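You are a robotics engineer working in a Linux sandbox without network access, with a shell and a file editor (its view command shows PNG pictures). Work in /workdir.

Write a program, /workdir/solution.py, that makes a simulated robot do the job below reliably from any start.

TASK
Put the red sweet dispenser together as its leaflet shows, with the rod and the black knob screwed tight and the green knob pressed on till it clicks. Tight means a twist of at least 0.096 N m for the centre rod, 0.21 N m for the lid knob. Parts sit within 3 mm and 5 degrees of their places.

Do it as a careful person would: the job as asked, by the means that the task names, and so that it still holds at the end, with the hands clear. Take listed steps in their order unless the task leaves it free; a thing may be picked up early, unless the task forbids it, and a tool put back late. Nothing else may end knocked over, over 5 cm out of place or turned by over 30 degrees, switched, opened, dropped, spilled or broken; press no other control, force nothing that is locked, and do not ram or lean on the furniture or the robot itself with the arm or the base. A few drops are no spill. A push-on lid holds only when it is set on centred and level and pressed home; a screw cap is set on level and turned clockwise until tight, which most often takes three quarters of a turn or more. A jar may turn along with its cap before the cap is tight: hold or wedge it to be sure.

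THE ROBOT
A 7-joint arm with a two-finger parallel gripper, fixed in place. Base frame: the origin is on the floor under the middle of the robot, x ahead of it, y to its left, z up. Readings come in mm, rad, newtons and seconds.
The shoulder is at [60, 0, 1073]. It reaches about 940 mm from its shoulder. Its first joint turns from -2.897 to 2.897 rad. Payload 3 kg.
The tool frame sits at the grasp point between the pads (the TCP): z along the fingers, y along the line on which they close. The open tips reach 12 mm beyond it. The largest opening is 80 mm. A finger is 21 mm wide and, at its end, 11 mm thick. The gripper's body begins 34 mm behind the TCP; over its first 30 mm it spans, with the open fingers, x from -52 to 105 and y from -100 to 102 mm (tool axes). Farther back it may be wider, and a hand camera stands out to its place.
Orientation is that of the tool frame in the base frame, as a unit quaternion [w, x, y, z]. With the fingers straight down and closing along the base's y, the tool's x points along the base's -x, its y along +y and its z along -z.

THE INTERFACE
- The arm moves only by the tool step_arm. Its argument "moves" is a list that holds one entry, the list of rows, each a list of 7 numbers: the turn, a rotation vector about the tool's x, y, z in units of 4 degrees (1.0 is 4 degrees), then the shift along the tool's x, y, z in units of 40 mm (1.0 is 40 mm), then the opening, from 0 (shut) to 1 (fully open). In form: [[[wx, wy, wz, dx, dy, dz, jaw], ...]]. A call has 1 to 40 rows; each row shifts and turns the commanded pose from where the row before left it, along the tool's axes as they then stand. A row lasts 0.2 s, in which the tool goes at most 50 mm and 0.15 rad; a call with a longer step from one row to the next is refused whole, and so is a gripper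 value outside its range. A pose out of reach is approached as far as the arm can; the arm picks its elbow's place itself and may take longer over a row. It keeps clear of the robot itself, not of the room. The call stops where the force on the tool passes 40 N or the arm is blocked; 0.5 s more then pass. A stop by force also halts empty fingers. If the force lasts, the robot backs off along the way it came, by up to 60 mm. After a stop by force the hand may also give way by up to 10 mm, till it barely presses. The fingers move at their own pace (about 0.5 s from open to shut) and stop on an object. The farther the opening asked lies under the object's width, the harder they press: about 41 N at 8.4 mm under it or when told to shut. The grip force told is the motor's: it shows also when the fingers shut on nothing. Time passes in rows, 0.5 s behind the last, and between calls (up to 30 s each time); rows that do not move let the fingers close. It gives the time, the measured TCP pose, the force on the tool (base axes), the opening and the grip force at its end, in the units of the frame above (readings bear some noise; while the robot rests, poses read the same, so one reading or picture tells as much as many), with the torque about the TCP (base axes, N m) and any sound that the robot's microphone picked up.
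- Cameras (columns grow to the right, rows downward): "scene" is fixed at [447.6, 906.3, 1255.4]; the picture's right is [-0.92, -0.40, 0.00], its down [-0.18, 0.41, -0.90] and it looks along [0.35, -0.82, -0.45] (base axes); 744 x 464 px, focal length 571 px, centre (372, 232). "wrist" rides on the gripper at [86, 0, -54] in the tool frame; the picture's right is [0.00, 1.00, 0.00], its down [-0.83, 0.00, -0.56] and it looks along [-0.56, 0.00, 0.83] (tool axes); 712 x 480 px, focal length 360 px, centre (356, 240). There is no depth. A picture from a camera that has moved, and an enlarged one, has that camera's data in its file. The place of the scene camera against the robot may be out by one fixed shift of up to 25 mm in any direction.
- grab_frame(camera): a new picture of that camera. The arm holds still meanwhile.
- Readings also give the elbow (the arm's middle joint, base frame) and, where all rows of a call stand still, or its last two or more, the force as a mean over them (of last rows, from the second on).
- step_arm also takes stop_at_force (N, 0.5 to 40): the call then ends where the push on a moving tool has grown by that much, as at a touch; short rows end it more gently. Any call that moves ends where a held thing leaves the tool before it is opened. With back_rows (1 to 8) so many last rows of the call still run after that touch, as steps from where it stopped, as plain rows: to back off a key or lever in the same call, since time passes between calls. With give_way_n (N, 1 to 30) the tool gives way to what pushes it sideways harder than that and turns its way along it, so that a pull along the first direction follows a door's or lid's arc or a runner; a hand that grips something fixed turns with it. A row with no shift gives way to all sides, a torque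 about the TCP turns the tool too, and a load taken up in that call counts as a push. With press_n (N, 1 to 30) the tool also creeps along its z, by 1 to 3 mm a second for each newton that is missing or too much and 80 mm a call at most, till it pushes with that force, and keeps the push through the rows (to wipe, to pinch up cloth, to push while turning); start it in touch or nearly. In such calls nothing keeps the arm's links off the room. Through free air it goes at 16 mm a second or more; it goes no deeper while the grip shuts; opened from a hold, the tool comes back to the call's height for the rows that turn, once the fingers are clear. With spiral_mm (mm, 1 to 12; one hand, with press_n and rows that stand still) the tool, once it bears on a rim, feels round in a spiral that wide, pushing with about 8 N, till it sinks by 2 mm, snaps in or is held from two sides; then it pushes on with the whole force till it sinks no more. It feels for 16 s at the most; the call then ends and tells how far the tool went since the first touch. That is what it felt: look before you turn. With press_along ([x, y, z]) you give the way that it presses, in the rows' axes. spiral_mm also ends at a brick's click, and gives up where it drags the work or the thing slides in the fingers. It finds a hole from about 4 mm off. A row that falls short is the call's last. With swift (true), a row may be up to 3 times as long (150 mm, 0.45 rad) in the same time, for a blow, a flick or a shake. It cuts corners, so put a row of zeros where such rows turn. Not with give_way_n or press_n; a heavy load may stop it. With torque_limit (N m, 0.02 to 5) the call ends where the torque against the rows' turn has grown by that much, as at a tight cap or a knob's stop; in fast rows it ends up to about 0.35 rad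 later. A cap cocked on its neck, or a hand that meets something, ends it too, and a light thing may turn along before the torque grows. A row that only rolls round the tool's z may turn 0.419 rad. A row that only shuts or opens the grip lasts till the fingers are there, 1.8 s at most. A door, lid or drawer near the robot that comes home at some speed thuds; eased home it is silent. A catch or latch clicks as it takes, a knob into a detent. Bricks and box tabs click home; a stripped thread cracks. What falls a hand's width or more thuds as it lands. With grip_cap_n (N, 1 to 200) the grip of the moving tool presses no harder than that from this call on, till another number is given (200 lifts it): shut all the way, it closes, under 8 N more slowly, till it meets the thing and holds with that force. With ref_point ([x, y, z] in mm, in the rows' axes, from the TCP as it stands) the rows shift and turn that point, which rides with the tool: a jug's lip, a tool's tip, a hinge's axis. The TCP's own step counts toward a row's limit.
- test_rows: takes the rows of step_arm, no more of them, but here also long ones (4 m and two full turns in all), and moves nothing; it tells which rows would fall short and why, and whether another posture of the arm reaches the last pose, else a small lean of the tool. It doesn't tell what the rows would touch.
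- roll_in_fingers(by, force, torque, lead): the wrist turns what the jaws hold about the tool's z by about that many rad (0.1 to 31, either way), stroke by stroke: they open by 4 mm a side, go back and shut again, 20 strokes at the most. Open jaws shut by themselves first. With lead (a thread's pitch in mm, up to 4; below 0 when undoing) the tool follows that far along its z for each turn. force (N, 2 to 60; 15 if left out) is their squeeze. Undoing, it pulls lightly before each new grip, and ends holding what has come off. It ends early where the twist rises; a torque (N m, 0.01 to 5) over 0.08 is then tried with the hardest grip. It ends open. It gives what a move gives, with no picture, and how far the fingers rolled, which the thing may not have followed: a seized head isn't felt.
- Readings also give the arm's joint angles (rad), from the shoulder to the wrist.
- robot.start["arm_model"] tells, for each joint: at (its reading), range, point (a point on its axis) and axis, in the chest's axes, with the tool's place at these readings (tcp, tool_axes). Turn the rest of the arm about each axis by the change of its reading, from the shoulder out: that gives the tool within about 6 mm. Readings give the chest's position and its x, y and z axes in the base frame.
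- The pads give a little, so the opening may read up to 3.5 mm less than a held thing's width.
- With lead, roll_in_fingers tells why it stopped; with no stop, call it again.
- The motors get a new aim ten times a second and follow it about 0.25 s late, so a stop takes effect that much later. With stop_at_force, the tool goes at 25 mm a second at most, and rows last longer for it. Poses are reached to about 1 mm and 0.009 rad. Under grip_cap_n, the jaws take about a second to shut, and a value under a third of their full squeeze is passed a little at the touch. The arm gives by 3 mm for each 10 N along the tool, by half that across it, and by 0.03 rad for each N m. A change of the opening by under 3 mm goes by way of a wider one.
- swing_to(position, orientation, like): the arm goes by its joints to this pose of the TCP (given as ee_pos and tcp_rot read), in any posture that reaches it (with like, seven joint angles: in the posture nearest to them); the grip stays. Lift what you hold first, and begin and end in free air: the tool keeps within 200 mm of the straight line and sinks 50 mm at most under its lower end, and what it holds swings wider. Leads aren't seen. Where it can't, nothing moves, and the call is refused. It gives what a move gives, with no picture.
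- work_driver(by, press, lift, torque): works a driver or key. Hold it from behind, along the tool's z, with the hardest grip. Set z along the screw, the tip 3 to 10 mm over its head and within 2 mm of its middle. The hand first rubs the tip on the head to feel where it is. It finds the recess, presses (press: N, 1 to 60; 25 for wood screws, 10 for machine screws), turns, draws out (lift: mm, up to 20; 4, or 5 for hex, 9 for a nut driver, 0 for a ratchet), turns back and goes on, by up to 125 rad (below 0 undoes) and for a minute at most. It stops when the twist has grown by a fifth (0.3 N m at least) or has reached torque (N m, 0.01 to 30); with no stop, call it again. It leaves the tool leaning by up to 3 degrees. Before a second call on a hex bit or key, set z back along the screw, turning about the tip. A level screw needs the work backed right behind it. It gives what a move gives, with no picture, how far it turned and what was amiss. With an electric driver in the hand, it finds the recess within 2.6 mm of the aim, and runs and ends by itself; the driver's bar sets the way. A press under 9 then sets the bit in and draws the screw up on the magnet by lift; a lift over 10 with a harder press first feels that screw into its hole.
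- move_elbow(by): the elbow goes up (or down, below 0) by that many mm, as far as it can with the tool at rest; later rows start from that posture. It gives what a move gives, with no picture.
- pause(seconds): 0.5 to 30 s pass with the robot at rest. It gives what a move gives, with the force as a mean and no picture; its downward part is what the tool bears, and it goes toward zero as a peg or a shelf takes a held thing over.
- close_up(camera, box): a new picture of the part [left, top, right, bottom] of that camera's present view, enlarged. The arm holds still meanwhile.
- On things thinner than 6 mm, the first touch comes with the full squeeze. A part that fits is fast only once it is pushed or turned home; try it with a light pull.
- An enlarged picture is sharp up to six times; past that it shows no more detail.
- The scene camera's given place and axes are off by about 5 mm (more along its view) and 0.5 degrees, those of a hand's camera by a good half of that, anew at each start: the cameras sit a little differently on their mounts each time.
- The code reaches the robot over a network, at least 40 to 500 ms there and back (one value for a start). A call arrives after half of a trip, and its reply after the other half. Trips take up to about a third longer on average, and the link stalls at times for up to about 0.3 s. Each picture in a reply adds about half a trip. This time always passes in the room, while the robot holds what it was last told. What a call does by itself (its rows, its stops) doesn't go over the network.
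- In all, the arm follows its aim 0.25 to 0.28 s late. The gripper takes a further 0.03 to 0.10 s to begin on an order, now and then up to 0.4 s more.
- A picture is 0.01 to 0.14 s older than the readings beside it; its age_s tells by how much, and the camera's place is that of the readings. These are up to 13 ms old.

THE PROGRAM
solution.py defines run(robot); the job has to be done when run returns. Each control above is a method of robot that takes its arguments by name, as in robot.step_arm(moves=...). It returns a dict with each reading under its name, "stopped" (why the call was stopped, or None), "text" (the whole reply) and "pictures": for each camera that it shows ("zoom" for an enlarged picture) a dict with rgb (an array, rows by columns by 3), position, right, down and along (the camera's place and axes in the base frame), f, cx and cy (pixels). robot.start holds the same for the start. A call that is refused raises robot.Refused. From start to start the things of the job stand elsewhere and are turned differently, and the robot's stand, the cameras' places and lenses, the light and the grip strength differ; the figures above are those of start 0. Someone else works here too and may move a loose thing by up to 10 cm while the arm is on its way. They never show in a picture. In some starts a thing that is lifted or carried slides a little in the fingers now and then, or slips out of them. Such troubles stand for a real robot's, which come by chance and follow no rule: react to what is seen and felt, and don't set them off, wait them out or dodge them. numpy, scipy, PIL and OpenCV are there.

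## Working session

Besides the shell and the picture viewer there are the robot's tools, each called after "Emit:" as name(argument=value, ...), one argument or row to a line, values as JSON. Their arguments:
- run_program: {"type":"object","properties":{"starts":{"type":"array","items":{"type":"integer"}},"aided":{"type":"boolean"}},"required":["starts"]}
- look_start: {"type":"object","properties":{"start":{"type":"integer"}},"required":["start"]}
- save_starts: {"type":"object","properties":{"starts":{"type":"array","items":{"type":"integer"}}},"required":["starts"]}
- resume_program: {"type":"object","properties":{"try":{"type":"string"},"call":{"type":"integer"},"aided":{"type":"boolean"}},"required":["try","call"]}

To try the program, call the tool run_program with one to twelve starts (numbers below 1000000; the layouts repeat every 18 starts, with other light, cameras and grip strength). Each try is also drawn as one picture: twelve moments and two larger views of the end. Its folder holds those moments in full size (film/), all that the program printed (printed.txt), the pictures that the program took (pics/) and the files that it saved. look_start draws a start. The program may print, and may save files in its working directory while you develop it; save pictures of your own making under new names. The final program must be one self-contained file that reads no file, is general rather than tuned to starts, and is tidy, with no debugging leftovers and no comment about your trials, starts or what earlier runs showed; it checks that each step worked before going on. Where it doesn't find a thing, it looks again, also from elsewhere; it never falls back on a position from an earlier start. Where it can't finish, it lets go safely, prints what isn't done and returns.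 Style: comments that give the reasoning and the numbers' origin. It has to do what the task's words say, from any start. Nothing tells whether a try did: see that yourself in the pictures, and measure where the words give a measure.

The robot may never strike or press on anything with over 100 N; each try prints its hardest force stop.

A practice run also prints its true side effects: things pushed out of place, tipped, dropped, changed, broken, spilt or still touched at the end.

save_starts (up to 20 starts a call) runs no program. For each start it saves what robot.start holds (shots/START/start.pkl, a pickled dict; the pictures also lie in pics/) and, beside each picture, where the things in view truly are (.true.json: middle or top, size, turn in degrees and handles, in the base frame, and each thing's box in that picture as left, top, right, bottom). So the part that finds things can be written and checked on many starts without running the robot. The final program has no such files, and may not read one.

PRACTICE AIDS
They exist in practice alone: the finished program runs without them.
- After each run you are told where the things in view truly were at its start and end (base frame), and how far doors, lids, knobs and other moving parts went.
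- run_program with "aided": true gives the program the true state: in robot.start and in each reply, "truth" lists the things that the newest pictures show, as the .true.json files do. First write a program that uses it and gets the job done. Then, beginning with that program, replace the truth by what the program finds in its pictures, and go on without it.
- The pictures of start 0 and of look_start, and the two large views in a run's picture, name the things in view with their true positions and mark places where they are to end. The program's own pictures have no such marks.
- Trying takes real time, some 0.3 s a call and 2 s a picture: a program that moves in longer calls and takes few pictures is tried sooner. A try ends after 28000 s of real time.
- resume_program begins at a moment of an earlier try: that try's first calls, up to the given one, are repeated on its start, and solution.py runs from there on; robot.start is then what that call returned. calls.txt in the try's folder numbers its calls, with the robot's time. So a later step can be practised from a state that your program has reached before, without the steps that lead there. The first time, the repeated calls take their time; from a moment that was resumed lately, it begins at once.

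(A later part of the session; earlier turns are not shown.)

```bash
cd /workdir; ls; wc -l src/*.py my/debug.py my/dev.py; cat my/build.sh; cat src/a_geometry.py
```

```text
my
pics
runs
shots
solution.py
src
start0
  265 src/a_geometry.py
  282 src/b_vision.py
   92 src/c_arm.py
  163 src/d_plan.py
  327 src/e_scene.py
  412 src/f_job.py
   43 my/debug.py
  107 my/dev.py
 1691 total
cd /workdir; cat src/*.py my/debug.py $1 > solution.py
"""Puts the sweet dispenser together in the order of its leaflet.

Each thing has a small model of its edges and its bulk. The edges are fitted to
the hand camera's pictures: on the table, in the fingers and in the finished
place. The bulk is what the hand is planned around. Lengths are in mm, angles
in rad unless named otherwise, and poses are 4 x 4 matrices in the base frame.
"""
import itertools

import cv2
import numpy as np
from scipy.optimize import least_squares
from scipy.spatial.transform import Rotation

DEG = np.pi / 180
UP = np.array([0.0, 0.0, 1.0])


class Setback(Exception):
    """A step didn't work; it is tried again from what is seen then."""


# ---------------------------------------------------------------- poses

def frame(position=(0, 0, 0), rotation=np.eye(3)):
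    pose = np.eye(4)
    pose[:3, :3], pose[:3, 3] = rotation, position
    return pose


def shift(x=0.0, y=0.0, z=0.0):
    return frame((x, y, z))


def turn(x=0.0, y=0.0, z=0.0):
    return frame(rotation=cv2.Rodrigues(np.array([x, y, z], float))[0])


def inverse(pose):
    return frame(-pose[:3, :3].T @ pose[:3, 3], pose[:3, :3].T)


def carry(pose, points):
    return np.asarray(points, float) @ pose[:3, :3].T + pose[:3, 3]


def nudge(six):
    return shift(*six[:3]) @ turn(*six[3:])


def rotvec(pose):
    return Rotation.from_matrix(pose[:3, :3]).as_rotvec()


def length(vectors):
    return np.linalg.norm(vectors, axis=-1)


def unit(vectors):
    return vectors / (length(vectors)[..., None] + 1e-12)


def wrap(angle):
    return (angle + np.pi) % (2 * np.pi) - np.pi


def heading(pose):
    return np.arctan2(pose[1, 0], pose[0, 0])


def tilt(pose):
    return np.arccos(np.clip(pose[2, 2], -1, 1))


def apart(a, b):
    return length(a[:3, 3] - b[:3, 3])


def swing(a, b):
    """The shortest turn that takes direction a to direction b."""
    axis = np.cross(a, b)
    return turn(*unit(axis) * np.arctan2(length(axis), np.dot(a, b)))


DOWN = turn(y=np.pi)    # fingers down, camera on the robot's side


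def hand(yaw, lean=0.0):
    """A downward tool; with lean its fingers point away from the camera's side."""
    return turn(z=yaw) @ DOWN @ turn(y=-lean)


# ---------------------------------------------------------------- shapes

def arc(radius, z, x=0.0, y=0.0, span=(0, 360)):
    """Points and tangents of a level circle, or of a part of it."""
    count = max(48, int(radius * (span[1] - span[0]) * DEG / 1.5))
    a = np.linspace(*span, count, endpoint=False) * DEG
    return (np.c_[x + radius * np.cos(a), y + radius * np.sin(a), np.full(count, z)],
            np.c_[-np.sin(a), np.cos(a), np.zeros(count)])


def line(a, b, step=1.5):
    a, b = np.array(a, float), np.array(b, float)
    count = max(2, int(length(b - a) / step))
    along = (np.arange(count) + 0.5) / count
    return a + along[:, None] * (b - a), np.tile(unit(b - a), (count, 1))


def spoke(degrees, r0, r1, z):
    c, s = np.cos(degrees * DEG), np.sin(degrees * DEG)
    return line((r0 * c, r0 * s, z), (r1 * c, r1 * s, z))


def outline(*corners):
    return [line(a, b) for a, b in zip(corners, corners[1:] + corners[:1])]


class Shape:
    """A thing in its own frame, whose origin is the middle of its foot.

    edges: its sharp edges. tubes: round solids (inner radius, outer radius,
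    bottom, top). boxes: solids (low corner, high corner). walls: round sides
    whose outline shows (radius, bottom, radius, top). core: points inside it,
    which show its colour from any side. opaque: the tubes that can't be seen
    through, where those aren't all.
    """

    def __init__(self, edges=(), tubes=(), boxes=(), walls=(), colour=None, core=(),
                 opaque=None):
        self.points = np.vstack([np.zeros((0, 3))] + [e[0] for e in edges])
        self.tangents = np.vstack([np.zeros((0, 3))] + [e[1] for e in edges])
        self.tubes, self.boxes, self.walls = tubes, np.array(boxes, float), walls
        self.colour, self.opaque = colour, opaque or tubes
        self.core = np.vstack([np.zeros((0, 3))] + [e[0][::4] for e in core])
        self.hull = np.vstack([self.points[::4]] + [arc(outer, z)[0][::4] for _, outer, *ends in tubes
                                                    for z in np.linspace(*ends, 3)])
        self.middle = np.array([0, 0, self.hull[:, 2].max(initial=0) / 2])
        self.radius = length(self.hull - self.middle).max(initial=0)

    def edges(self, eye, most):
        """Of about `most` points on edges and side outlines, those that can be seen from eye."""
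        points, tangents = [self.points], [self.tangents]
        for r0, z0, r1, z1 in self.walls:
            away = length(eye[:2])
            if away > 1.2 * max(r0, r1):
                for side in (-1, 1):
                    a = np.arctan2(eye[1], eye[0]) + side * np.arccos(r1 / away)
                    c, s = np.cos(a), np.sin(a)
                    p, t = line((r0 * c, r0 * s, z0), (r1 * c, r1 * s, z1))
                    points.append(p)
                    tangents.append(t)
        every = 1 + sum(map(len, points)) // most
        points, tangents = np.vstack(points)[::every], np.vstack(tangents)[::every]
        seen = ~self.hides(points, eye)
        return points[seen], tangents[seen]

    def hides(self, points, eye, skin=0.4):
        """Which points have this solid between them and eye."""
        hidden = np.zeros(len(points), bool)
        ray = eye - points
        ray[abs(ray) < 1e-9] = 1e-9

        def slab(axis, low, high):
            t = (np.array([[low + skin], [high - skin]]) - points[:, axis]) / ray[:, axis]
            return t.min(0), t.max(0)

        def barrel(radius):
            a, b = (ray[:, :2] ** 2).sum(1), (ray[:, :2] * points[:, :2]).sum(1)
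            root = np.sqrt(np.maximum(b * b - a * ((points[:, :2] ** 2).sum(1) - radius ** 2), 0))
            return (-b - root) / a, (-b + root) / a

        def common(*spans):
            return (np.max([s[0] for s in spans], 0).clip(0),
                    np.min([s[1] for s in spans], 0).clip(max=1))

        for inner, outer, bottom, top in self.opaque:
            enter, leave = common(slab(2, bottom, top), barrel(outer - skin))
            bore = barrel(inner + skin)
            hidden |= (enter < leave) & ~((inner > 0) & (bore[0] <= enter) & (leave <= bore[1]))
        for low, high in self.boxes:
            enter, leave = common(*(slab(k, low[k], high[k]) for k in range(3)))
            hidden |= enter < leave
        return hidden

    def distance(self, points):
        """How far each point is from the solid (below 0 inside it)."""
        def beyond(*excess):
            return (np.sqrt(sum(np.maximum(e, 0) ** 2 for e in excess))
                    + np.minimum(np.maximum.reduce(excess), 0))

        x, y, z = np.moveaxis(points, -1, 0)
        radius = np.hypot(x, y)
        found = [beyond(np.maximum(inner - radius, radius - outer) if inner else radius - outer,
                        np.maximum(bottom - z, z - top))
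                 for inner, outer, bottom, top in self.tubes]
        found += [beyond(*(np.maximum(a - v, v - b) for a, v, b in zip(low, (x, y, z), high)))
                  for low, high in self.boxes]
        return np.minimum.reduce(found)


# All sizes below were measured in enlarged pictures taken from several sides.
# The dispenser's frame has x away from the chute and the side box towards -y.
STUD_TOP = 110.5
PIN = (0.0, -93.8)
TRAY_RING = (-109.0, 0.0)
BASE = Shape(
    edges=[arc(58.8, 102.7), arc(56.5, 103.4), arc(54.5, 101.3), arc(48.8, 94.5),
           arc(3, STUD_TOP), arc(3.75, 70.6, *PIN),
           arc(27.5, 12.4, *TRAY_RING), arc(30.6, 12.3, *TRAY_RING),
           line((-144, -34, 6), (-144, 34, 6)),
           *(line((-143, y, 6), (-70, y, 6)) for y in (-35, 35)),
           spoke(155, 23, 41, 65.6), spoke(205, 23, 41, 65.6)],
    tubes=[(0, 65.7, 0, 11), (0, 58.8, 0, 65.6), (48.8, 58.8, 65, 94.5), (54.5, 58.8, 94, 101.6),
           (56, 58.8, 101, 103), (0, 5.5, 65, 102), (0, 3.3, 102, STUD_TOP)],
    boxes=[((-19, -112, 0), (19, -55, 60)), ((-144, -35, 0), (-55, 35, 6)),
           ((-83, -19, 44), (-55, 19, 60)), ((-2.5, -96, 60), (2.5, -91, 71))],
    colour="red",
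    core=[arc(50, 100), arc(52, 20), arc(35, 50), arc(15, 3, *TRAY_RING), arc(10, 30, 0, -98),
          arc(12, 50, 0, -75), arc(10, 10, 0, -98)])

# The table top, and in its frame the shelving at its right edge and the wall behind.
TABLE_FRONT = Shape(edges=[line((-300, -410, 0), (-300, 410, 0))])
TABLE_SIDES = Shape(edges=[line((-300, y, 0), (300, y, 0)) for y in (-410, 410)])
TABLE = Shape(boxes=[((-300, -410, -40), (300, 410, 0))])
SHELVING = Shape(boxes=[((-177, -900, 28), (320, -416, 67)), ((-179, -900, 28), (-167, -416, 143)),
                        ((-119, -900, 348), (320, -416, 465)), ((305, -900, 0), (500, 900, 900))])

# The leaflet is an A3 card that leans back from its lower edge; its stand fills the room behind.
LEAFLET_LEAN = 28 * DEG
LEAFLET = Shape(edges=outline((0, -210, 0), (0, 210, 0), (0, 210, 297), (0, -210, 297)),
                boxes=[((0, -210, 0), (100, 210, 297))])
BOARD = Shape(edges=outline((-85, -30, 12), (85, -30, 12), (85, 30, 12), (-85, 30, 12)),
              boxes=[((-85, -30, 0), (85, 30, 12))], colour="wood",
              core=[line((-78, y, 9), (78, y, 9)) for y in (-20, 20)])

# The parts' edges are rounded off, so they show about 1 mm inside the parts' full heights.
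GEAR = Shape(edges=[arc(12, 18.7), arc(5.9, 19.3), arc(12, 4.3), arc(37.8, 3.8)],
             tubes=[(6, 37.5, 0, 3.8), (6, 12, 0, 19)], walls=[(12, 4.5, 12, 18.7)],
             colour="yellow", core=[arc(30, 3), arc(18, 3)])
WHEEL = Shape(edges=[arc(18, 24.9), arc(12.5, 25.4), arc(44.8, 12.9), arc(44.8, 0.3)],
              tubes=[(12.5, 44.8, 0.3, 13), (12.5, 18, 0.3, 25)], walls=[(17.9, 14, 17.9, 24.9)],
              colour="white", core=[arc(43, 12), arc(15.2, 24)])
# The guard's plate spans 240 degrees; in its place the gap faces +x.
GUARD = Shape(edges=[arc(23.9, 13.5), arc(18.6, 14.2), arc(48.2, 2, span=(60, 300)),
                     spoke(60, 25, 48, 2), spoke(300, 25, 48, 2)],
              tubes=[(18.6, 48, 0, 2.2), (18.6, 24, 0, 13.8)], walls=[(24, 3, 24, 13.5)],
              colour="blue", core=[arc(38, 2, span=(66, 294)), arc(21.3, 13)])
ROD = Shape(edges=[arc(8.9, 98.9), arc(9, 0), arc(3, 126.8)],
            tubes=[(0, 9, 0, 99), (0, 3.9, 99, 126), (0, 3, 99, 127)],
            walls=[(9, 0, 9, 99), (3.95, 100, 3.95, 126)])
# Of the clear drum, mainly a frosted band at each end shows.
DRUM = Shape(edges=[arc(50.65, z) for z in (0.3, 3.3, 106.4, 109.4)]
             + [arc(53.8, z) for z in (-0.5, 3.1, 106, 108.8)],
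             tubes=[(50.7, 54, 0, 110)], opaque=[(50.7, 53.8, 0, 3), (50.7, 53.8, 106.3, 109)])
LID = Shape(edges=[arc(19.5, 22.9), arc(4.4, 23.4), arc(58.8, 8.8), arc(58.8, 0.2)],
            tubes=[(0, 58.8, 0, 9), (0, 19.5, 0, 23.1)], walls=[(19.5, 10, 19.5, 22.9)],
            colour="red", core=[arc(50, 8), arc(30, 8)])
BLACK_KNOB = Shape(edges=[arc(15, 18.2), arc(15, 0.5)], tubes=[(0, 15, 0.5, 18.4)],
                   walls=[(14.9, 1, 14.9, 18)], colour="black", core=[arc(10, 15), arc(10, 6)])
GREEN_KNOB = Shape(edges=[arc(17, 22.5), arc(17, 0.6)], tubes=[(0, 17, 0.6, 22.7)],
                   walls=[(16.8, 1, 16.8, 22)], colour="green", core=[arc(12, 19), arc(12, 8)])
CUP = Shape(edges=[arc(27.4, 33.3), arc(25.8, 33.8), arc(24.9, 0)],
            tubes=[(25.5, 26, 0, 33.4), (0, 24.9, 0, 2)], walls=[(25.1, 0, 27.4, 33.3)])
```

```bash
cd /workdir; cat src/b_vision.py
```

```text
# ---------------------------------------------------------------- seeing

# The hand camera's nominal place on the tool; columns: right, down, along.
MOUNT = frame((86.1, 0, -53.7), [[0, -0.8269, -0.5624], [1, 0, 0], [0, -0.5624, 0.8269]])
DIRECTIONS = 8      # edge directions that a search tells apart


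def finger_boxes(opening):
    """Pad, slanted stem and root of both fingers, as corner points in the tool frame."""
    sections = [(11, 0, 11), (-8, 0, 14), (-27, 14, 27), (-36, 14, 27)]     # z, inner y, outer y
    return [np.array([(x, side * (opening / 2 + y), z) for z, *ys in pair for y in ys
                      for x in (-10.5, 10.5)])
            for side in (-1, 1) for pair in zip(sections, sections[1:])]


class View:
    """One picture. error is the camera's offset on its mount, shared by all its pictures."""

    def __init__(self, picture, error, opening=None):
        axes = np.array([picture[k] for k in ("right", "down", "along")], float).T
        self.given = frame(picture["position"], Rotation.from_matrix(axes).as_matrix())
        self.error, self.f = error, picture["f"]
        self.centre = np.array([picture["cx"], picture["cy"]]) - 0.5
        self.image = cv2.GaussianBlur(picture["rgb"].astype(np.float32), (0, 0), 1.0)
        self.tool = self.given @ inverse(MOUNT)
        self.free = np.zeros(self.image.shape[:2], np.uint8)
        self.free[4:-4, 4:-4] = 1
        self.cache = {}
        if opening is not None:
            for corners in finger_boxes(opening):
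                # 1 mm more all round covers what the finger's model leaves out.
                corners = corners + np.sign(corners - corners.mean(0))
                hull = cv2.convexHull(self.project(carry(self.tool, corners)).astype(np.int32))
                cv2.fillConvexPoly(self.free, hull, 0)

    @property
    def pose(self):
        return self.given @ nudge(self.error)

    @property
    def eye(self):
        return self.pose[:3, 3]

    def project(self, points, pose=None):
        local = carry(inverse(self.pose if pose is None else pose), points)
        return local[..., :2] / np.maximum(local[..., 2:], 1.0) * self.f + self.centre

    def scale(self, point):
        """Pixels for each mm at this point."""
        return self.f / max(carry(inverse(self.pose), point)[2], 30.0)

    def pixels(self, points, shifts=np.zeros((1, 3))):
        """Flat pixel numbers for each shift and point; those outside land on the masked border."""
        back = inverse(self.pose)
        x, y, depth = (carry(back, points).T.astype(np.float32)[:, None]
                       + (back[:3, :3] @ shifts.T).astype(np.float32)[..., None])
        scale = np.float32(self.f) / np.maximum(depth, 1)
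        rows, columns = self.free.shape
        u, v = ((a * scale + float(c + 0.5)).clip(0, n - 1).astype(np.int32)
                for a, c, n in zip((x, y), self.centre, (columns, rows)))
        return v * columns + u

    def shows(self, points):
        return self.free.take(self.pixels(points)[0]) > 0

    def normals(self, points, tangents):
        along = unit(self.project(points + 0.2 * tangents) - self.project(points))
        return np.c_[along[:, 1], -along[:, 0]]

    def edge_maps(self, slack):
        """For each direction, how clear an edge (0 to 1) lies within slack pixels."""
        if "edges" not in self.cache:
            gx, gy = (cv2.Sobel(self.image, cv2.CV_32F, *d, scale=1 / 8) for d in ((1, 0), (0, 1)))
            xx, yy, xy = (gx * gx).sum(2), (gy * gy).sum(2), (gx * gy).sum(2)
            contrast = np.hypot(xx - yy, 2 * xy) / (self.image.mean(2) + 40) ** 2
            # Grain and soft shadows change by under 1.5 % a pixel, the drum's rim by 4 %.
            strength = contrast ** 2 / (contrast ** 2 + 0.02 ** 4)
            angle = np.arctan2(2 * xy, xx - yy)
            self.cache["edges"] = [
                (255 * strength * np.cos(angle - 2 * np.pi * k / DIRECTIONS).clip(0) ** 2)
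                .astype(np.uint8) for k in range(DIRECTIONS)]
        if slack not in self.cache:
            disc = cv2.getStructuringElement(cv2.MORPH_ELLIPSE, (2 * slack + 1,) * 2)
            maps = [cv2.dilate(m, disc) for m in self.cache["edges"]]
            # Clutter has edges in all directions; a true edge has none across it.
            self.cache[slack] = np.array([cv2.addWeighted(m, 1, maps[k - DIRECTIONS // 2], -0.4, 0)
                                          for k, m in enumerate(maps)])
        return self.cache[slack]

    def colour(self, name):
        """Where the picture has this colour. Ratios of channels outlast changes of light."""
        if name not in self.cache:
            red, green, blue = np.moveaxis(np.log(self.image + 4), 2, 0)
            a, b = red - green, blue - green
            table = (a < -0.07) & (a > -0.3) & (b - a > 0.02) & (b < 0.1) & (self.free > 0)
            light = green - np.median(green[table] if table.mean() > 0.03 else green)
            grey = (abs(a + 0.05) < 0.17) & (abs(b) < 0.2)
            self.cache.update(
                red=(a > 0.42) & (abs(b) < 0.3), yellow=(a > 0) & (a < 0.5) & (b < -0.62),
                wood=(a > 0.08) & (a < 0.42) & (b < -0.18) & (b > -0.7),
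                blue=(a < -0.3) & (b > 0.24), green=(a < -0.32) & (b < -0.22),
                white=grey & (light > 0.1), black=grey & (light < -0.33), grey=grey)
        return self.cache[name]


def unhidden(points, eye, hiders):
    seen = np.ones(len(points), bool)
    for shape, pose in hiders:
        seen &= ~shape.hides(carry(inverse(pose), points), carry(inverse(pose), eye))
    return seen


def thinned(count, most):
    return np.linspace(0, count - 1, min(count, most)).astype(int)


def visible_edges(shape, pose, view, hiders=(), most=400):
    """Up to `most` edge points (own frame) that face the view, and their normals in it."""
    points, tangents = shape.edges(carry(inverse(pose), view.eye), 2 * most)
    chosen = thinned(len(points), most)
    chosen = chosen[unhidden(carry(pose, points[chosen]), view.eye, hiders)]
    points, tangents = points[chosen], tangents[chosen]
    return points, view.normals(carry(pose, points), tangents @ pose[:3, :3].T)


def colour_share(shape, pose, views, shifts, hiders=(), most=24):
    """How much of the thing would have its colour at each shift from pose."""
    if not shape.colour:
        return np.ones(len(shifts))
    coloured, sampled = np.zeros(len(shifts)), np.zeros(len(shifts))
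    core = carry(pose, shape.core[thinned(len(shape.core), most)])
    for view in views:
        at = view.pixels(core[unhidden(core, view.eye, hiders)], shifts)
        free = view.free.take(at)
        shaded = shape.colour == "white" and apart(view.pose, pose) < 200     # by the hand
        coloured += (view.colour("grey" if shaded else shape.colour).take(at) * free).sum(1)
        sampled += free.sum(1)
    return coloured / np.maximum(sampled, 1)


def match(shape, pose, views, shifts=np.zeros((1, 3)), slack=0.0, hiders=(), most=400):
    """How well (0 to 1) edges and colour agree with the thing at each shift from pose.

    slack is how far, in mm, an edge may be off.
    """
    found, sought = np.zeros(len(shifts)), np.zeros(len(shifts))
    for view in views:
        points, normals = visible_edges(shape, pose, view, hiders, most)
        maps = view.edge_maps(int(np.clip(round(slack * view.scale(pose[:3, 3])), 1, 8)))
        kind = np.rint(np.arctan2(normals[:, 1], normals[:, 0]) / np.pi * DIRECTIONS).astype(int)
        at = view.pixels(carry(pose, points), shifts)
        free = view.free.take(at)
        found += (maps.take(at + kind % DIRECTIONS * view.free.size) * free).sum(1) / 255
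        sought += free.sum(1)
    # A thing of which little shows must not score high by chance.
    score = found / np.maximum(sought, 0.3 * min(most, len(shape.points)))
    return score * colour_share(shape, pose, views, shifts, hiders, most // 4)


def grid(radius, step, first=(1, 0, 0), second=(0, 1, 0)):
    steps = np.arange(-(radius // step), radius // step + 1) * step
    a, b = (g.reshape(-1, 1) for g in np.meshgrid(steps, steps))
    return a * np.array(first) + b * np.array(second)


def best_match(shape, poses, views, shifts, slack, hiders=(), most=120):
    """The best of these poses under these shifts: (score, pose)."""
    best = (0.0, poses[0])
    for pose in poses:
        scores = match(shape, pose, views, shifts, slack, hiders, most)
        if scores.max() > best[0]:
            # With slack the best shifts form a plateau; its middle is the answer.
            top = shifts[scores.argmax()]
            plateau = (scores > 0.97 * scores.max()) & (length(shifts - top) < 3 * slack + 0.1)
            best = (scores.max(), shift(*shifts[plateau].mean(0)) @ pose)
    return best


def nearest_edges(view, at, normals, window):
    """From each pixel in `at`, the signed distance to the edge along its normal, and a weight."""
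    steps = np.arange(-np.ceil(window) - 1, np.ceil(window) + 1.1, 0.5)
    across = (at[:, None] + normals[:, None] * steps[:, None]).astype(np.float32)
    along = np.c_[-normals[:, 1], normals[:, 0]].astype(np.float32)[:, None]
    profile = sum(cv2.remap(view.image, across + k * along, None, cv2.INTER_LINEAR)
                  for k in (-1, 0, 1)) / 3
    slope = length(profile[:, 2:] - profile[:, :-2])
    left, mid, right = slope[:, :-2], slope[:, 1:-1], slope[:, 2:]
    contrast = mid / (profile.mean((1, 2))[:, None] + 40)
    peaks = (mid >= left) & (mid > right)
    merit = peaks * np.sqrt(contrast) * np.exp(-(steps[2:-2] / window) ** 2)
    i, k = np.arange(len(at)), merit.argmax(1)
    fine = (left[i, k] - right[i, k]) / (left[i, k] - 2 * mid[i, k] + right[i, k] - 1e-9) / 4
    weight = peaks[i, k] * contrast[i, k] ** 4 / (contrast[i, k] ** 4 + 0.02 ** 4)
    return steps[2:-2][k] + fine.clip(-0.25, 0.25), weight


def fit(shape, pose, views, spread, hiders=(), windows=(2.0, 1.5, 1.0, 0.8, 0.6, 0.6),
        camera_spread=None):
    """The pose near `pose` at which the model's edges lie on those of the pictures.

    spread: how far each shift (mm) and turn (degrees) of the thing's own frame
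    may be off; 0 keeps it. With camera_spread the camera's offset is fitted too.
    """
    units = np.array([1, 1, 1, DEG, DEG, DEG])
    sigma = np.r_[spread * units, np.zeros(6) if camera_spread is None else camera_spread * units]
    loose = np.flatnonzero(sigma)
    x = np.r_[np.zeros(6), views[0].error]
    for window in windows:
        normal, pull = np.diag(np.ones(len(loose))), -x[loose] / sigma[loose]
        for view in views:
            now = pose @ nudge(x[:6])
            points, normals = visible_edges(shape, now, view, hiders)
            seen = view.shows(carry(now, points))
            points, normals = points[seen], normals[seen]
            if len(points) < 8:
                continue

            def pixels(y):
                return view.project(carry(pose @ nudge(y[:6]), points), view.given @ nudge(y[6:]))

            at, reach = pixels(x), max(window * view.scale(now[:3, 3]), 1.5)
            miss, weight = nearest_edges(view, at, normals, reach)
            # Neighbouring points share their errors, so each counts as good to 1.5 pixels only.
            weight = weight / (1 + (miss / (0.4 * reach)) ** 2) ** 2 / 1.5 ** 2
            slopes = np.array([((pixels(x + 0.01 * sigma * (np.arange(12) == k)) - at) * normals)
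                               .sum(1) * 100 for k in loose])
            normal += (slopes * weight) @ slopes.T
            pull += (slopes * weight) @ miss
        x[loose] += np.linalg.solve(normal, pull) * sigma[loose]
        views[0].error[:] = x[6:]
    return pose @ nudge(x[:6])


def search(shape, attitudes, views, spots):
    """Rough poses of the thing standing at these spots in any of these attitudes, best first.

    Its outline is taken to stay the same within a tile of 56 mm.
    """
    found = {}
    for attitude in attitudes:
        likely = spots[colour_share(shape, attitude, views, spots) > 0.3]
        for tile in np.unique(np.rint(likely[:, :2] / 56), axis=0):
            pose = shift(*tile * 56, spots[0, 2]) @ attitude
            seeing = [v for v in views if v.shows(pose[:3, 3] + grid(28, 28)).any()]
            best = best_match(shape, [pose], seeing, grid(28, 3.5), 2.3, most=64)
            found[tuple(tile)] = max(best, found.get(tuple(tile), best), key=lambda f: f[0])
    return [pose for score, pose in sorted(found.values(), key=lambda f: -f[0]) if score > 0.1]


CAMERA_SPREAD = np.array([3, 3, 3, 0.4, 0.4, 0.4])      # mm and degrees, from the data sheet


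def calibrate(site, views):
    """Fits the dispenser's pose and the camera's offset on its mount to the same pictures.

    The rim has several edges close together, which a fit from afar would mix
    up. So each picture is first matched by itself, and the offset that explains
    their disagreement is the start for the common fit.
    """
    error = views[0].error
    marks = BASE.points[::15]
    seen = []
    for view in views:
        poses = [site @ shift(z=z) @ turn(z=yaw * DEG) for z in range(-8, 9, 2) for yaw in (-2, 0, 2)]
        _, pose = best_match(BASE, poses, [view], grid(8, 1), 0.5, most=200)
        pose = fit(BASE, pose, [view], np.array([2, 2, 2, 0, 0, 1.5]), windows=(1.5, 1.2, 1, 0.8))
        shown = marks[view.shows(carry(pose, marks))]
        seen.append((view, shown, view.project(carry(pose, shown))))
    sigma = np.r_[5, 5, 2, 1e-3, 1e-3, 2, CAMERA_SPREAD] * np.tile([1, 1, 1, DEG, DEG, DEG], 2)

    def misses(x):
        return np.concatenate([x / sigma] + [
            (view.project(carry(site @ nudge(x[:6]), shown), view.given @ nudge(x[6:])) - at).ravel()
            for view, shown, at in seen])

    x = least_squares(misses, np.r_[np.zeros(6), error], x_scale=sigma, loss="soft_l1").x
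    error[:] = x[6:]
    site = shift(*carry(site, x[:3])) @ turn(z=heading(site) + x[5])
    return fit(BASE, site, views, np.array([3, 3, 2, 0, 0, 1]), camera_spread=CAMERA_SPREAD,
               windows=(1.2, 1.0, 0.8, 0.8, 0.6, 0.6))
```

```bash
cd /workdir; cat src/c_arm.py src/d_plan.py
```

```text
# ---------------------------------------------------------------- moving

def partway(a, b, share):
    return shift(*(b[:3, 3] - a[:3, 3]) * share) @ a @ turn(*rotvec(inverse(a) @ b) * share)


def between(a, b, step, turn_step):
    """Poses on the straight way from a to b, without a."""
    count = max(1, int(np.ceil(max(apart(a, b) / step,
                                   length(rotvec(inverse(a) @ b)) / turn_step))))
    return [partway(a, b, k / count) for k in range(1, count + 1)]


class Arm:
    """The robot's controls in terms of poses.

    Rows go on from the commanded pose, which the robot doesn't tell. The tool
    sticks up to 1 mm to either side of it, so `aim` averages the readings.
    """

    def __init__(self, robot):
        self.robot = robot
        self.error = np.zeros(6)        # of the hand camera on its mount
        self.offset = np.zeros(3)       # of the pose readings against the camera's places
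        self.heard = ""
        self.take(robot.start)
        self.jaw = 0.0 if robot.start["grip_force"] > 5 else min(self.width / 80, 1.0)

    def take(self, reply, goal=None):
        """Notes a reply; goal is the commanded pose where that is known."""
        w, x, y, z = reply["tcp_rot"]
        self.pose = frame(reply["ee_pos"] + self.offset,
                          Rotation.from_quat([x, y, z, w]).as_matrix())
        self.reply, self.width = reply, reply["grip_width"]
        self.force = np.array(reply.get("mean force", reply["force"]))
        self.heard += "".join(text for text in reply["text"].splitlines() if text.startswith("heard"))
        if goal is None:
            self.aim, self.samples = self.pose, 0
        else:
            self.samples += 1
            self.aim = partway(goal, self.pose, max(1 / self.samples, 0.25))
        return reply

    def rows(self, poses):
        changes = [inverse(a) @ b for a, b in zip([self.aim] + poses, poses)]
        return [np.r_[rotvec(c) / (4 * DEG), c[:3, 3] / 40, self.jaw].tolist() for c in changes]

    def follow(self, poses, step=40.0, turn_step=0.13, rest=0, **options):
        """Goes through these poses, then rests for some rows; tells whether it got there."""
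        poses = [p for a, b in zip([self.aim] + poses, poses) for p in between(a, b, step, turn_step)]
        poses += poses[-1:] * rest
        while poses:
            now, poses = poses[:40], poses[40:]
            reply = self.robot.step_arm(moves=[self.rows(now)], **options)
            whole = not reply["stopped"] and "out of reach" not in reply["text"]
            self.take(reply, now[-1] if whole and "press_n" not in options else None)
            if not whole:
                return False
        return True

    def swing_to(self, pose, joints):
        """Goes to the pose by the joints, into the posture nearest to the given one."""
        x, y, z, w = Rotation.from_matrix(pose[:3, :3]).as_quat()
        reply = self.robot.swing_to(position=(pose[:3, 3] - self.offset).tolist(),
                                    orientation=[w, x, y, z], like=joints.tolist())
        self.take(reply, None if reply["stopped"] else pose)
        return not reply["stopped"]

    def grip(self, opening):
        self.jaw = float(np.clip(opening / 80, 0, 1))
        self.follow([self.aim])

    def look(self, point=None, radius=0.0):
        """A picture of the hand camera, enlarged to the ball round point if there is one."""
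        if point is None:
            picture = self.robot.grab_frame(camera="wrist")["pictures"]["wrist"]
        else:
            lens = self.robot.start["pictures"]["wrist"]
            size = np.array(lens["rgb"].shape[1::-1])
            *across, depth = carry(inverse(self.pose @ MOUNT @ nudge(self.error)), point)
            scale = lens["f"] / max(depth, 1)
            half = size / 2 * np.clip(2 * radius * scale / size[1], 1 / 6, 1)
            middle = np.clip(np.array(across) * scale + size / 2, half, size - half)
            box = np.rint(np.r_[middle - half, middle + half]).astype(int).tolist()
            picture = self.robot.close_up(camera="wrist", box=box)["pictures"]["zoom"]
        view = View(picture, self.error, self.width)
        # Everything is measured by the camera, so its idea of the tool's place counts.
        change = view.tool[:3, 3] - self.pose[:3, 3]
        self.offset, self.aim, self.pose = self.offset + change, shift(*change) @ self.aim, view.tool
        return view


# ---------------------------------------------------------------- planning

SHOULDER = np.array([60.0, 0.0, 1073.0])
# From the arm model of robot.start: shoulder to elbow, elbow to wrist, the
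# wrist's offset from the tool's axis, and the TCP's distance from that offset.
UPPER_ARM, FOREARM, WRIST_OFFSET, HAND_LENGTH = 326.6, 392.8, 88.0, 207.0
ROLL_LIMITS = (-3.648, 2.077)       # the last joint; 0 has the camera on the robot's side
ROLL_MIDDLE = sum(ROLL_LIMITS) / 2


def dot(a, b):
    return (a * b).sum(-1, keepdims=True)


def posture(poses):
    """For tool poses: elbow, wrist, last joint's angle, and whether the arm reaches them.

    The elbow is taken to stay up. The wrist's place depends on the forearm's
    direction, and that on the wrist's place; a few rounds settle both.
    """
    x, z = poses[:, :3, 0], poses[:, :3, 2]
    wrist = flange = poses[:, :3, 3] - HAND_LENGTH * z
    for _ in range(4):
        span = length(wrist - SHOULDER)[:, None]
        out = unit((wrist - SHOULDER) * (1, 1, 0))
        rise = np.arcsin((wrist - SHOULDER)[:, 2:] / span)
        lift, drop = (np.arccos(np.clip((a * a + span * span - b * b) / (2 * a * span), -1, 1))
                      for a, b in ((UPPER_ARM, FOREARM), (FOREARM, UPPER_ARM)))
        elbow = SHOULDER + UPPER_ARM * (out * np.cos(rise + lift) + UP * np.sin(rise + lift))
        pitch = rise - drop - 12.1 * DEG        # the forearm is cranked at the elbow
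        side = np.cross(UP, out)
        hinge = np.cross(out * np.cos(pitch) + UP * np.sin(pitch), z)
        bend = dot(hinge, side)
        # With a straight wrist the hinge is undefined, and the elbow gives way instead.
        offset = unit(np.cross(z, hinge * np.tanh(bend / 0.1) + 0.05 * side))
        wrist = flange - WRIST_OFFSET * offset
    roll = np.arctan2(dot(np.cross(x, offset), z), -dot(x, offset))[:, 0]
    roll = ROLL_MIDDLE + wrap(roll - ROLL_MIDDLE)
    # 11 mm short of a straight arm, and 0.15 to 0.25 rad inside the joints' limits.
    reached = ((span[:, 0] < UPPER_ARM + FOREARM - 11) & (span[:, 0] > 240) & (bend[:, 0] > -0.4)
               & (roll > ROLL_LIMITS[0] + 0.25) & (roll < ROLL_LIMITS[1] - 0.25))
    return elbow, wrist, roll, reached


def joints(pose):
    """About the joint angles of the elbow-up posture; 14.6 and 26.7 degrees are the links' cranks."""
    elbow, wrist, roll, _ = (values[0] for values in posture(pose[None]))
    out, upper = unit((wrist - SHOULDER) * (1, 1, 0)), unit(elbow - SHOULDER)
    lift = np.arctan2(upper @ out, upper[2]) - 14.6 * DEG
    bend = np.arccos(upper @ unit(wrist - elbow)) + 26.7 * DEG
    lean = np.arctan2(pose[:3, 2] @ out, -pose[2, 2])
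    return np.array([bearing(wrist), lift, 0, bend, 0, np.pi - lift - bend - lean, roll])


def skin(low, high, step, gap):
    """Points on the faces of a box, each with the gap that it has to keep."""
    axes = [np.linspace(a, b, int(np.ceil((b - a) / step)) + 1) for a, b in zip(low, high)]
    points = np.stack(np.meshgrid(*axes), -1).reshape(-1, 3)
    points = points[((points == low) | (points == high)).any(1)]
    return np.c_[points, np.full(len(points), gap)]


# The hand in the tool frame, from the data sheet and pictures: its body, the box on
# its back, the camera and its bracket, the plug on its side, and the round last links.
HAND = np.vstack(
    [skin((-23, -102, -46), (23, 102, -34), 13, 2), skin((-32, -102, -100), (32, 102, -46), 22, 5),
     skin((-52, -19, -98), (-32, 19, -50), 13, 5), skin((79, -14, -82), (109, 14, -50), 16, 5),
     skin((-32, -104, -150), (32, 104, -100), 35, 8)]
    + [(x, 0, -100 + 0.4 * (x - 30), 22) for x in (45, 60, 75)]
    + [(0, 0, z, radius) for z, radius in ((-125, 50), (-150, 52), (-180, 60), (-215, 62),
                                           (-250, 62))])


def hand_points(opening):
    """The hand with its fingers at this opening."""
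    fingers = [np.c_[a + t * (b - a), np.zeros(len(a))] for corners in finger_boxes(opening)
               for a, b in [(corners[:4], corners[4:])] for t in (0, 0.33, 0.67, 1)]
    middles = [(f[::2] + f[1::2]) / 2 for f in fingers]
    return np.vstack([HAND] + fingers + middles)


def clearance(poses, points, obstacles):
    """For each tool pose, how near (mm) the points on the tool and the forearm come to anything.

    Out of reach counts as deep inside.
    """
    poses = np.array(poses)
    elbow, wrist, _, reached = posture(poses)
    nearest = np.full(len(poses), -1e3)
    poses, elbow, wrist = poses[reached], elbow[reached, None], wrist[reached, None]
    placed = points[:, :3] @ poses[:, :3, :3].transpose(0, 2, 1) + poses[:, None, :3, 3]
    placed = np.hstack([placed, wrist + np.linspace(0, 1, 8)[:, None] * (elbow - wrist)])
    gaps = np.r_[points[:, 3], np.full(8, 75.0)]
    nearest[reached] = np.min([(shape.distance(carry(inverse(pose), placed)) - gaps).min(1)
                               for shape, pose in obstacles], 0)
    return nearest


def bearing(point):
    return np.arctan2(point[1] - SHOULDER[1], point[0] - SHOULDER[0])


def polar(pose):
    """Bearing, radius and height about the shoulder, and yaw (unwrapped), pitch and roll."""
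    point = pose[:3, 3]
    yaw, pitch, roll = Rotation.from_matrix((pose @ DOWN)[:3, :3]).as_euler("ZYX")
    yaw = wrap(yaw - bearing(point) + ROLL_MIDDLE) - ROLL_MIDDLE
    return np.array([bearing(point), length((point - SHOULDER)[:2]), point[2], yaw, pitch, roll])


def unpolar(values):
    angle, radius, height, yaw, pitch, roll = values
    return (shift(*SHOULDER[:2]) @ turn(z=angle) @ shift(radius, 0, height) @ turn(z=yaw)
            @ turn(y=pitch) @ turn(x=roll) @ DOWN)


def hops(corners):
    """The way through these polar corners as short hops, each a list of poses 20 mm apart.

    A hop by the joints bulges by about 6 mm over 130 mm of reach or height, and
    hardly at all in bearing and yaw.
    """
    found = []
    for p, q in zip(corners, corners[1:]):
        count = int(np.ceil(length((q - p) * (150, 1, 1, 50, 250, 250)) / 130))
        steps = int(np.ceil(length((q - p) * (max(p[1], q[1]), 1, 1, 170, 250, 250)) / 20 / max(count, 1)))
        found += [[unpolar(p + (q - p) * (k + (i + 1) / steps) / count) for i in range(steps)]
                  for k in range(count)]
    return found


def route(start, goal, points, obstacles, room=20.0):
    """Hops from start to goal, each with its least clearance, or None.

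    The way is as low as `room` mm of air allow. Going round the shoulder keeps
    it in reach and the last joint inside its range.
    """
    a, b = polar(start), polar(goal)
    ways = [[a, b]]
    for rise, radius in itertools.product((0, 30, 60, 100, 150, 220), (1e3, 680, 560, 440)):
        ups = [np.r_[p[:2], max(a[2], b[2]) + rise, p[3:]] for p in (a, b)]
        ins = [np.r_[p[0], min(p[1], radius), p[2:]] for p in ups]
        ways += [[a, ups[0], *ins, ups[1], b], [a, *ins, b]][:1 + (radius < max(a[1], b[1]))]
    at_ends = clearance([start, goal], points, obstacles)
    best, best_shortfall = None, np.inf
    for way in map(hops, ways):
        if not way:
            return []
        poses = np.vstack(way)
        # Near the two ends there can't be more room than they have themselves.
        away = np.array([length(poses[:, :3, 3] - end[:3, 3]) for end in (start, goal)])
        wanted = np.minimum((at_ends[:, None] - 2 + 0.2 * away).min(0), room)
        needed = np.minimum((np.minimum(at_ends, 3)[:, None] - 4 + 0.04 * away).min(0), 3)
        found = clearance(poses, points, obstacles)
        shortfall = (wanted - found).max()
        if shortfall < best_shortfall and (found > needed).all():
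            least = np.minimum(found, np.r_[at_ends[0], found[:-1]])
            least = np.minimum.reduceat(least, np.cumsum([0] + [len(hop) for hop in way[:-1]]))
            best, best_shortfall = list(zip(way, least)), shortfall
            if shortfall <= 0:
                break
    return best
```

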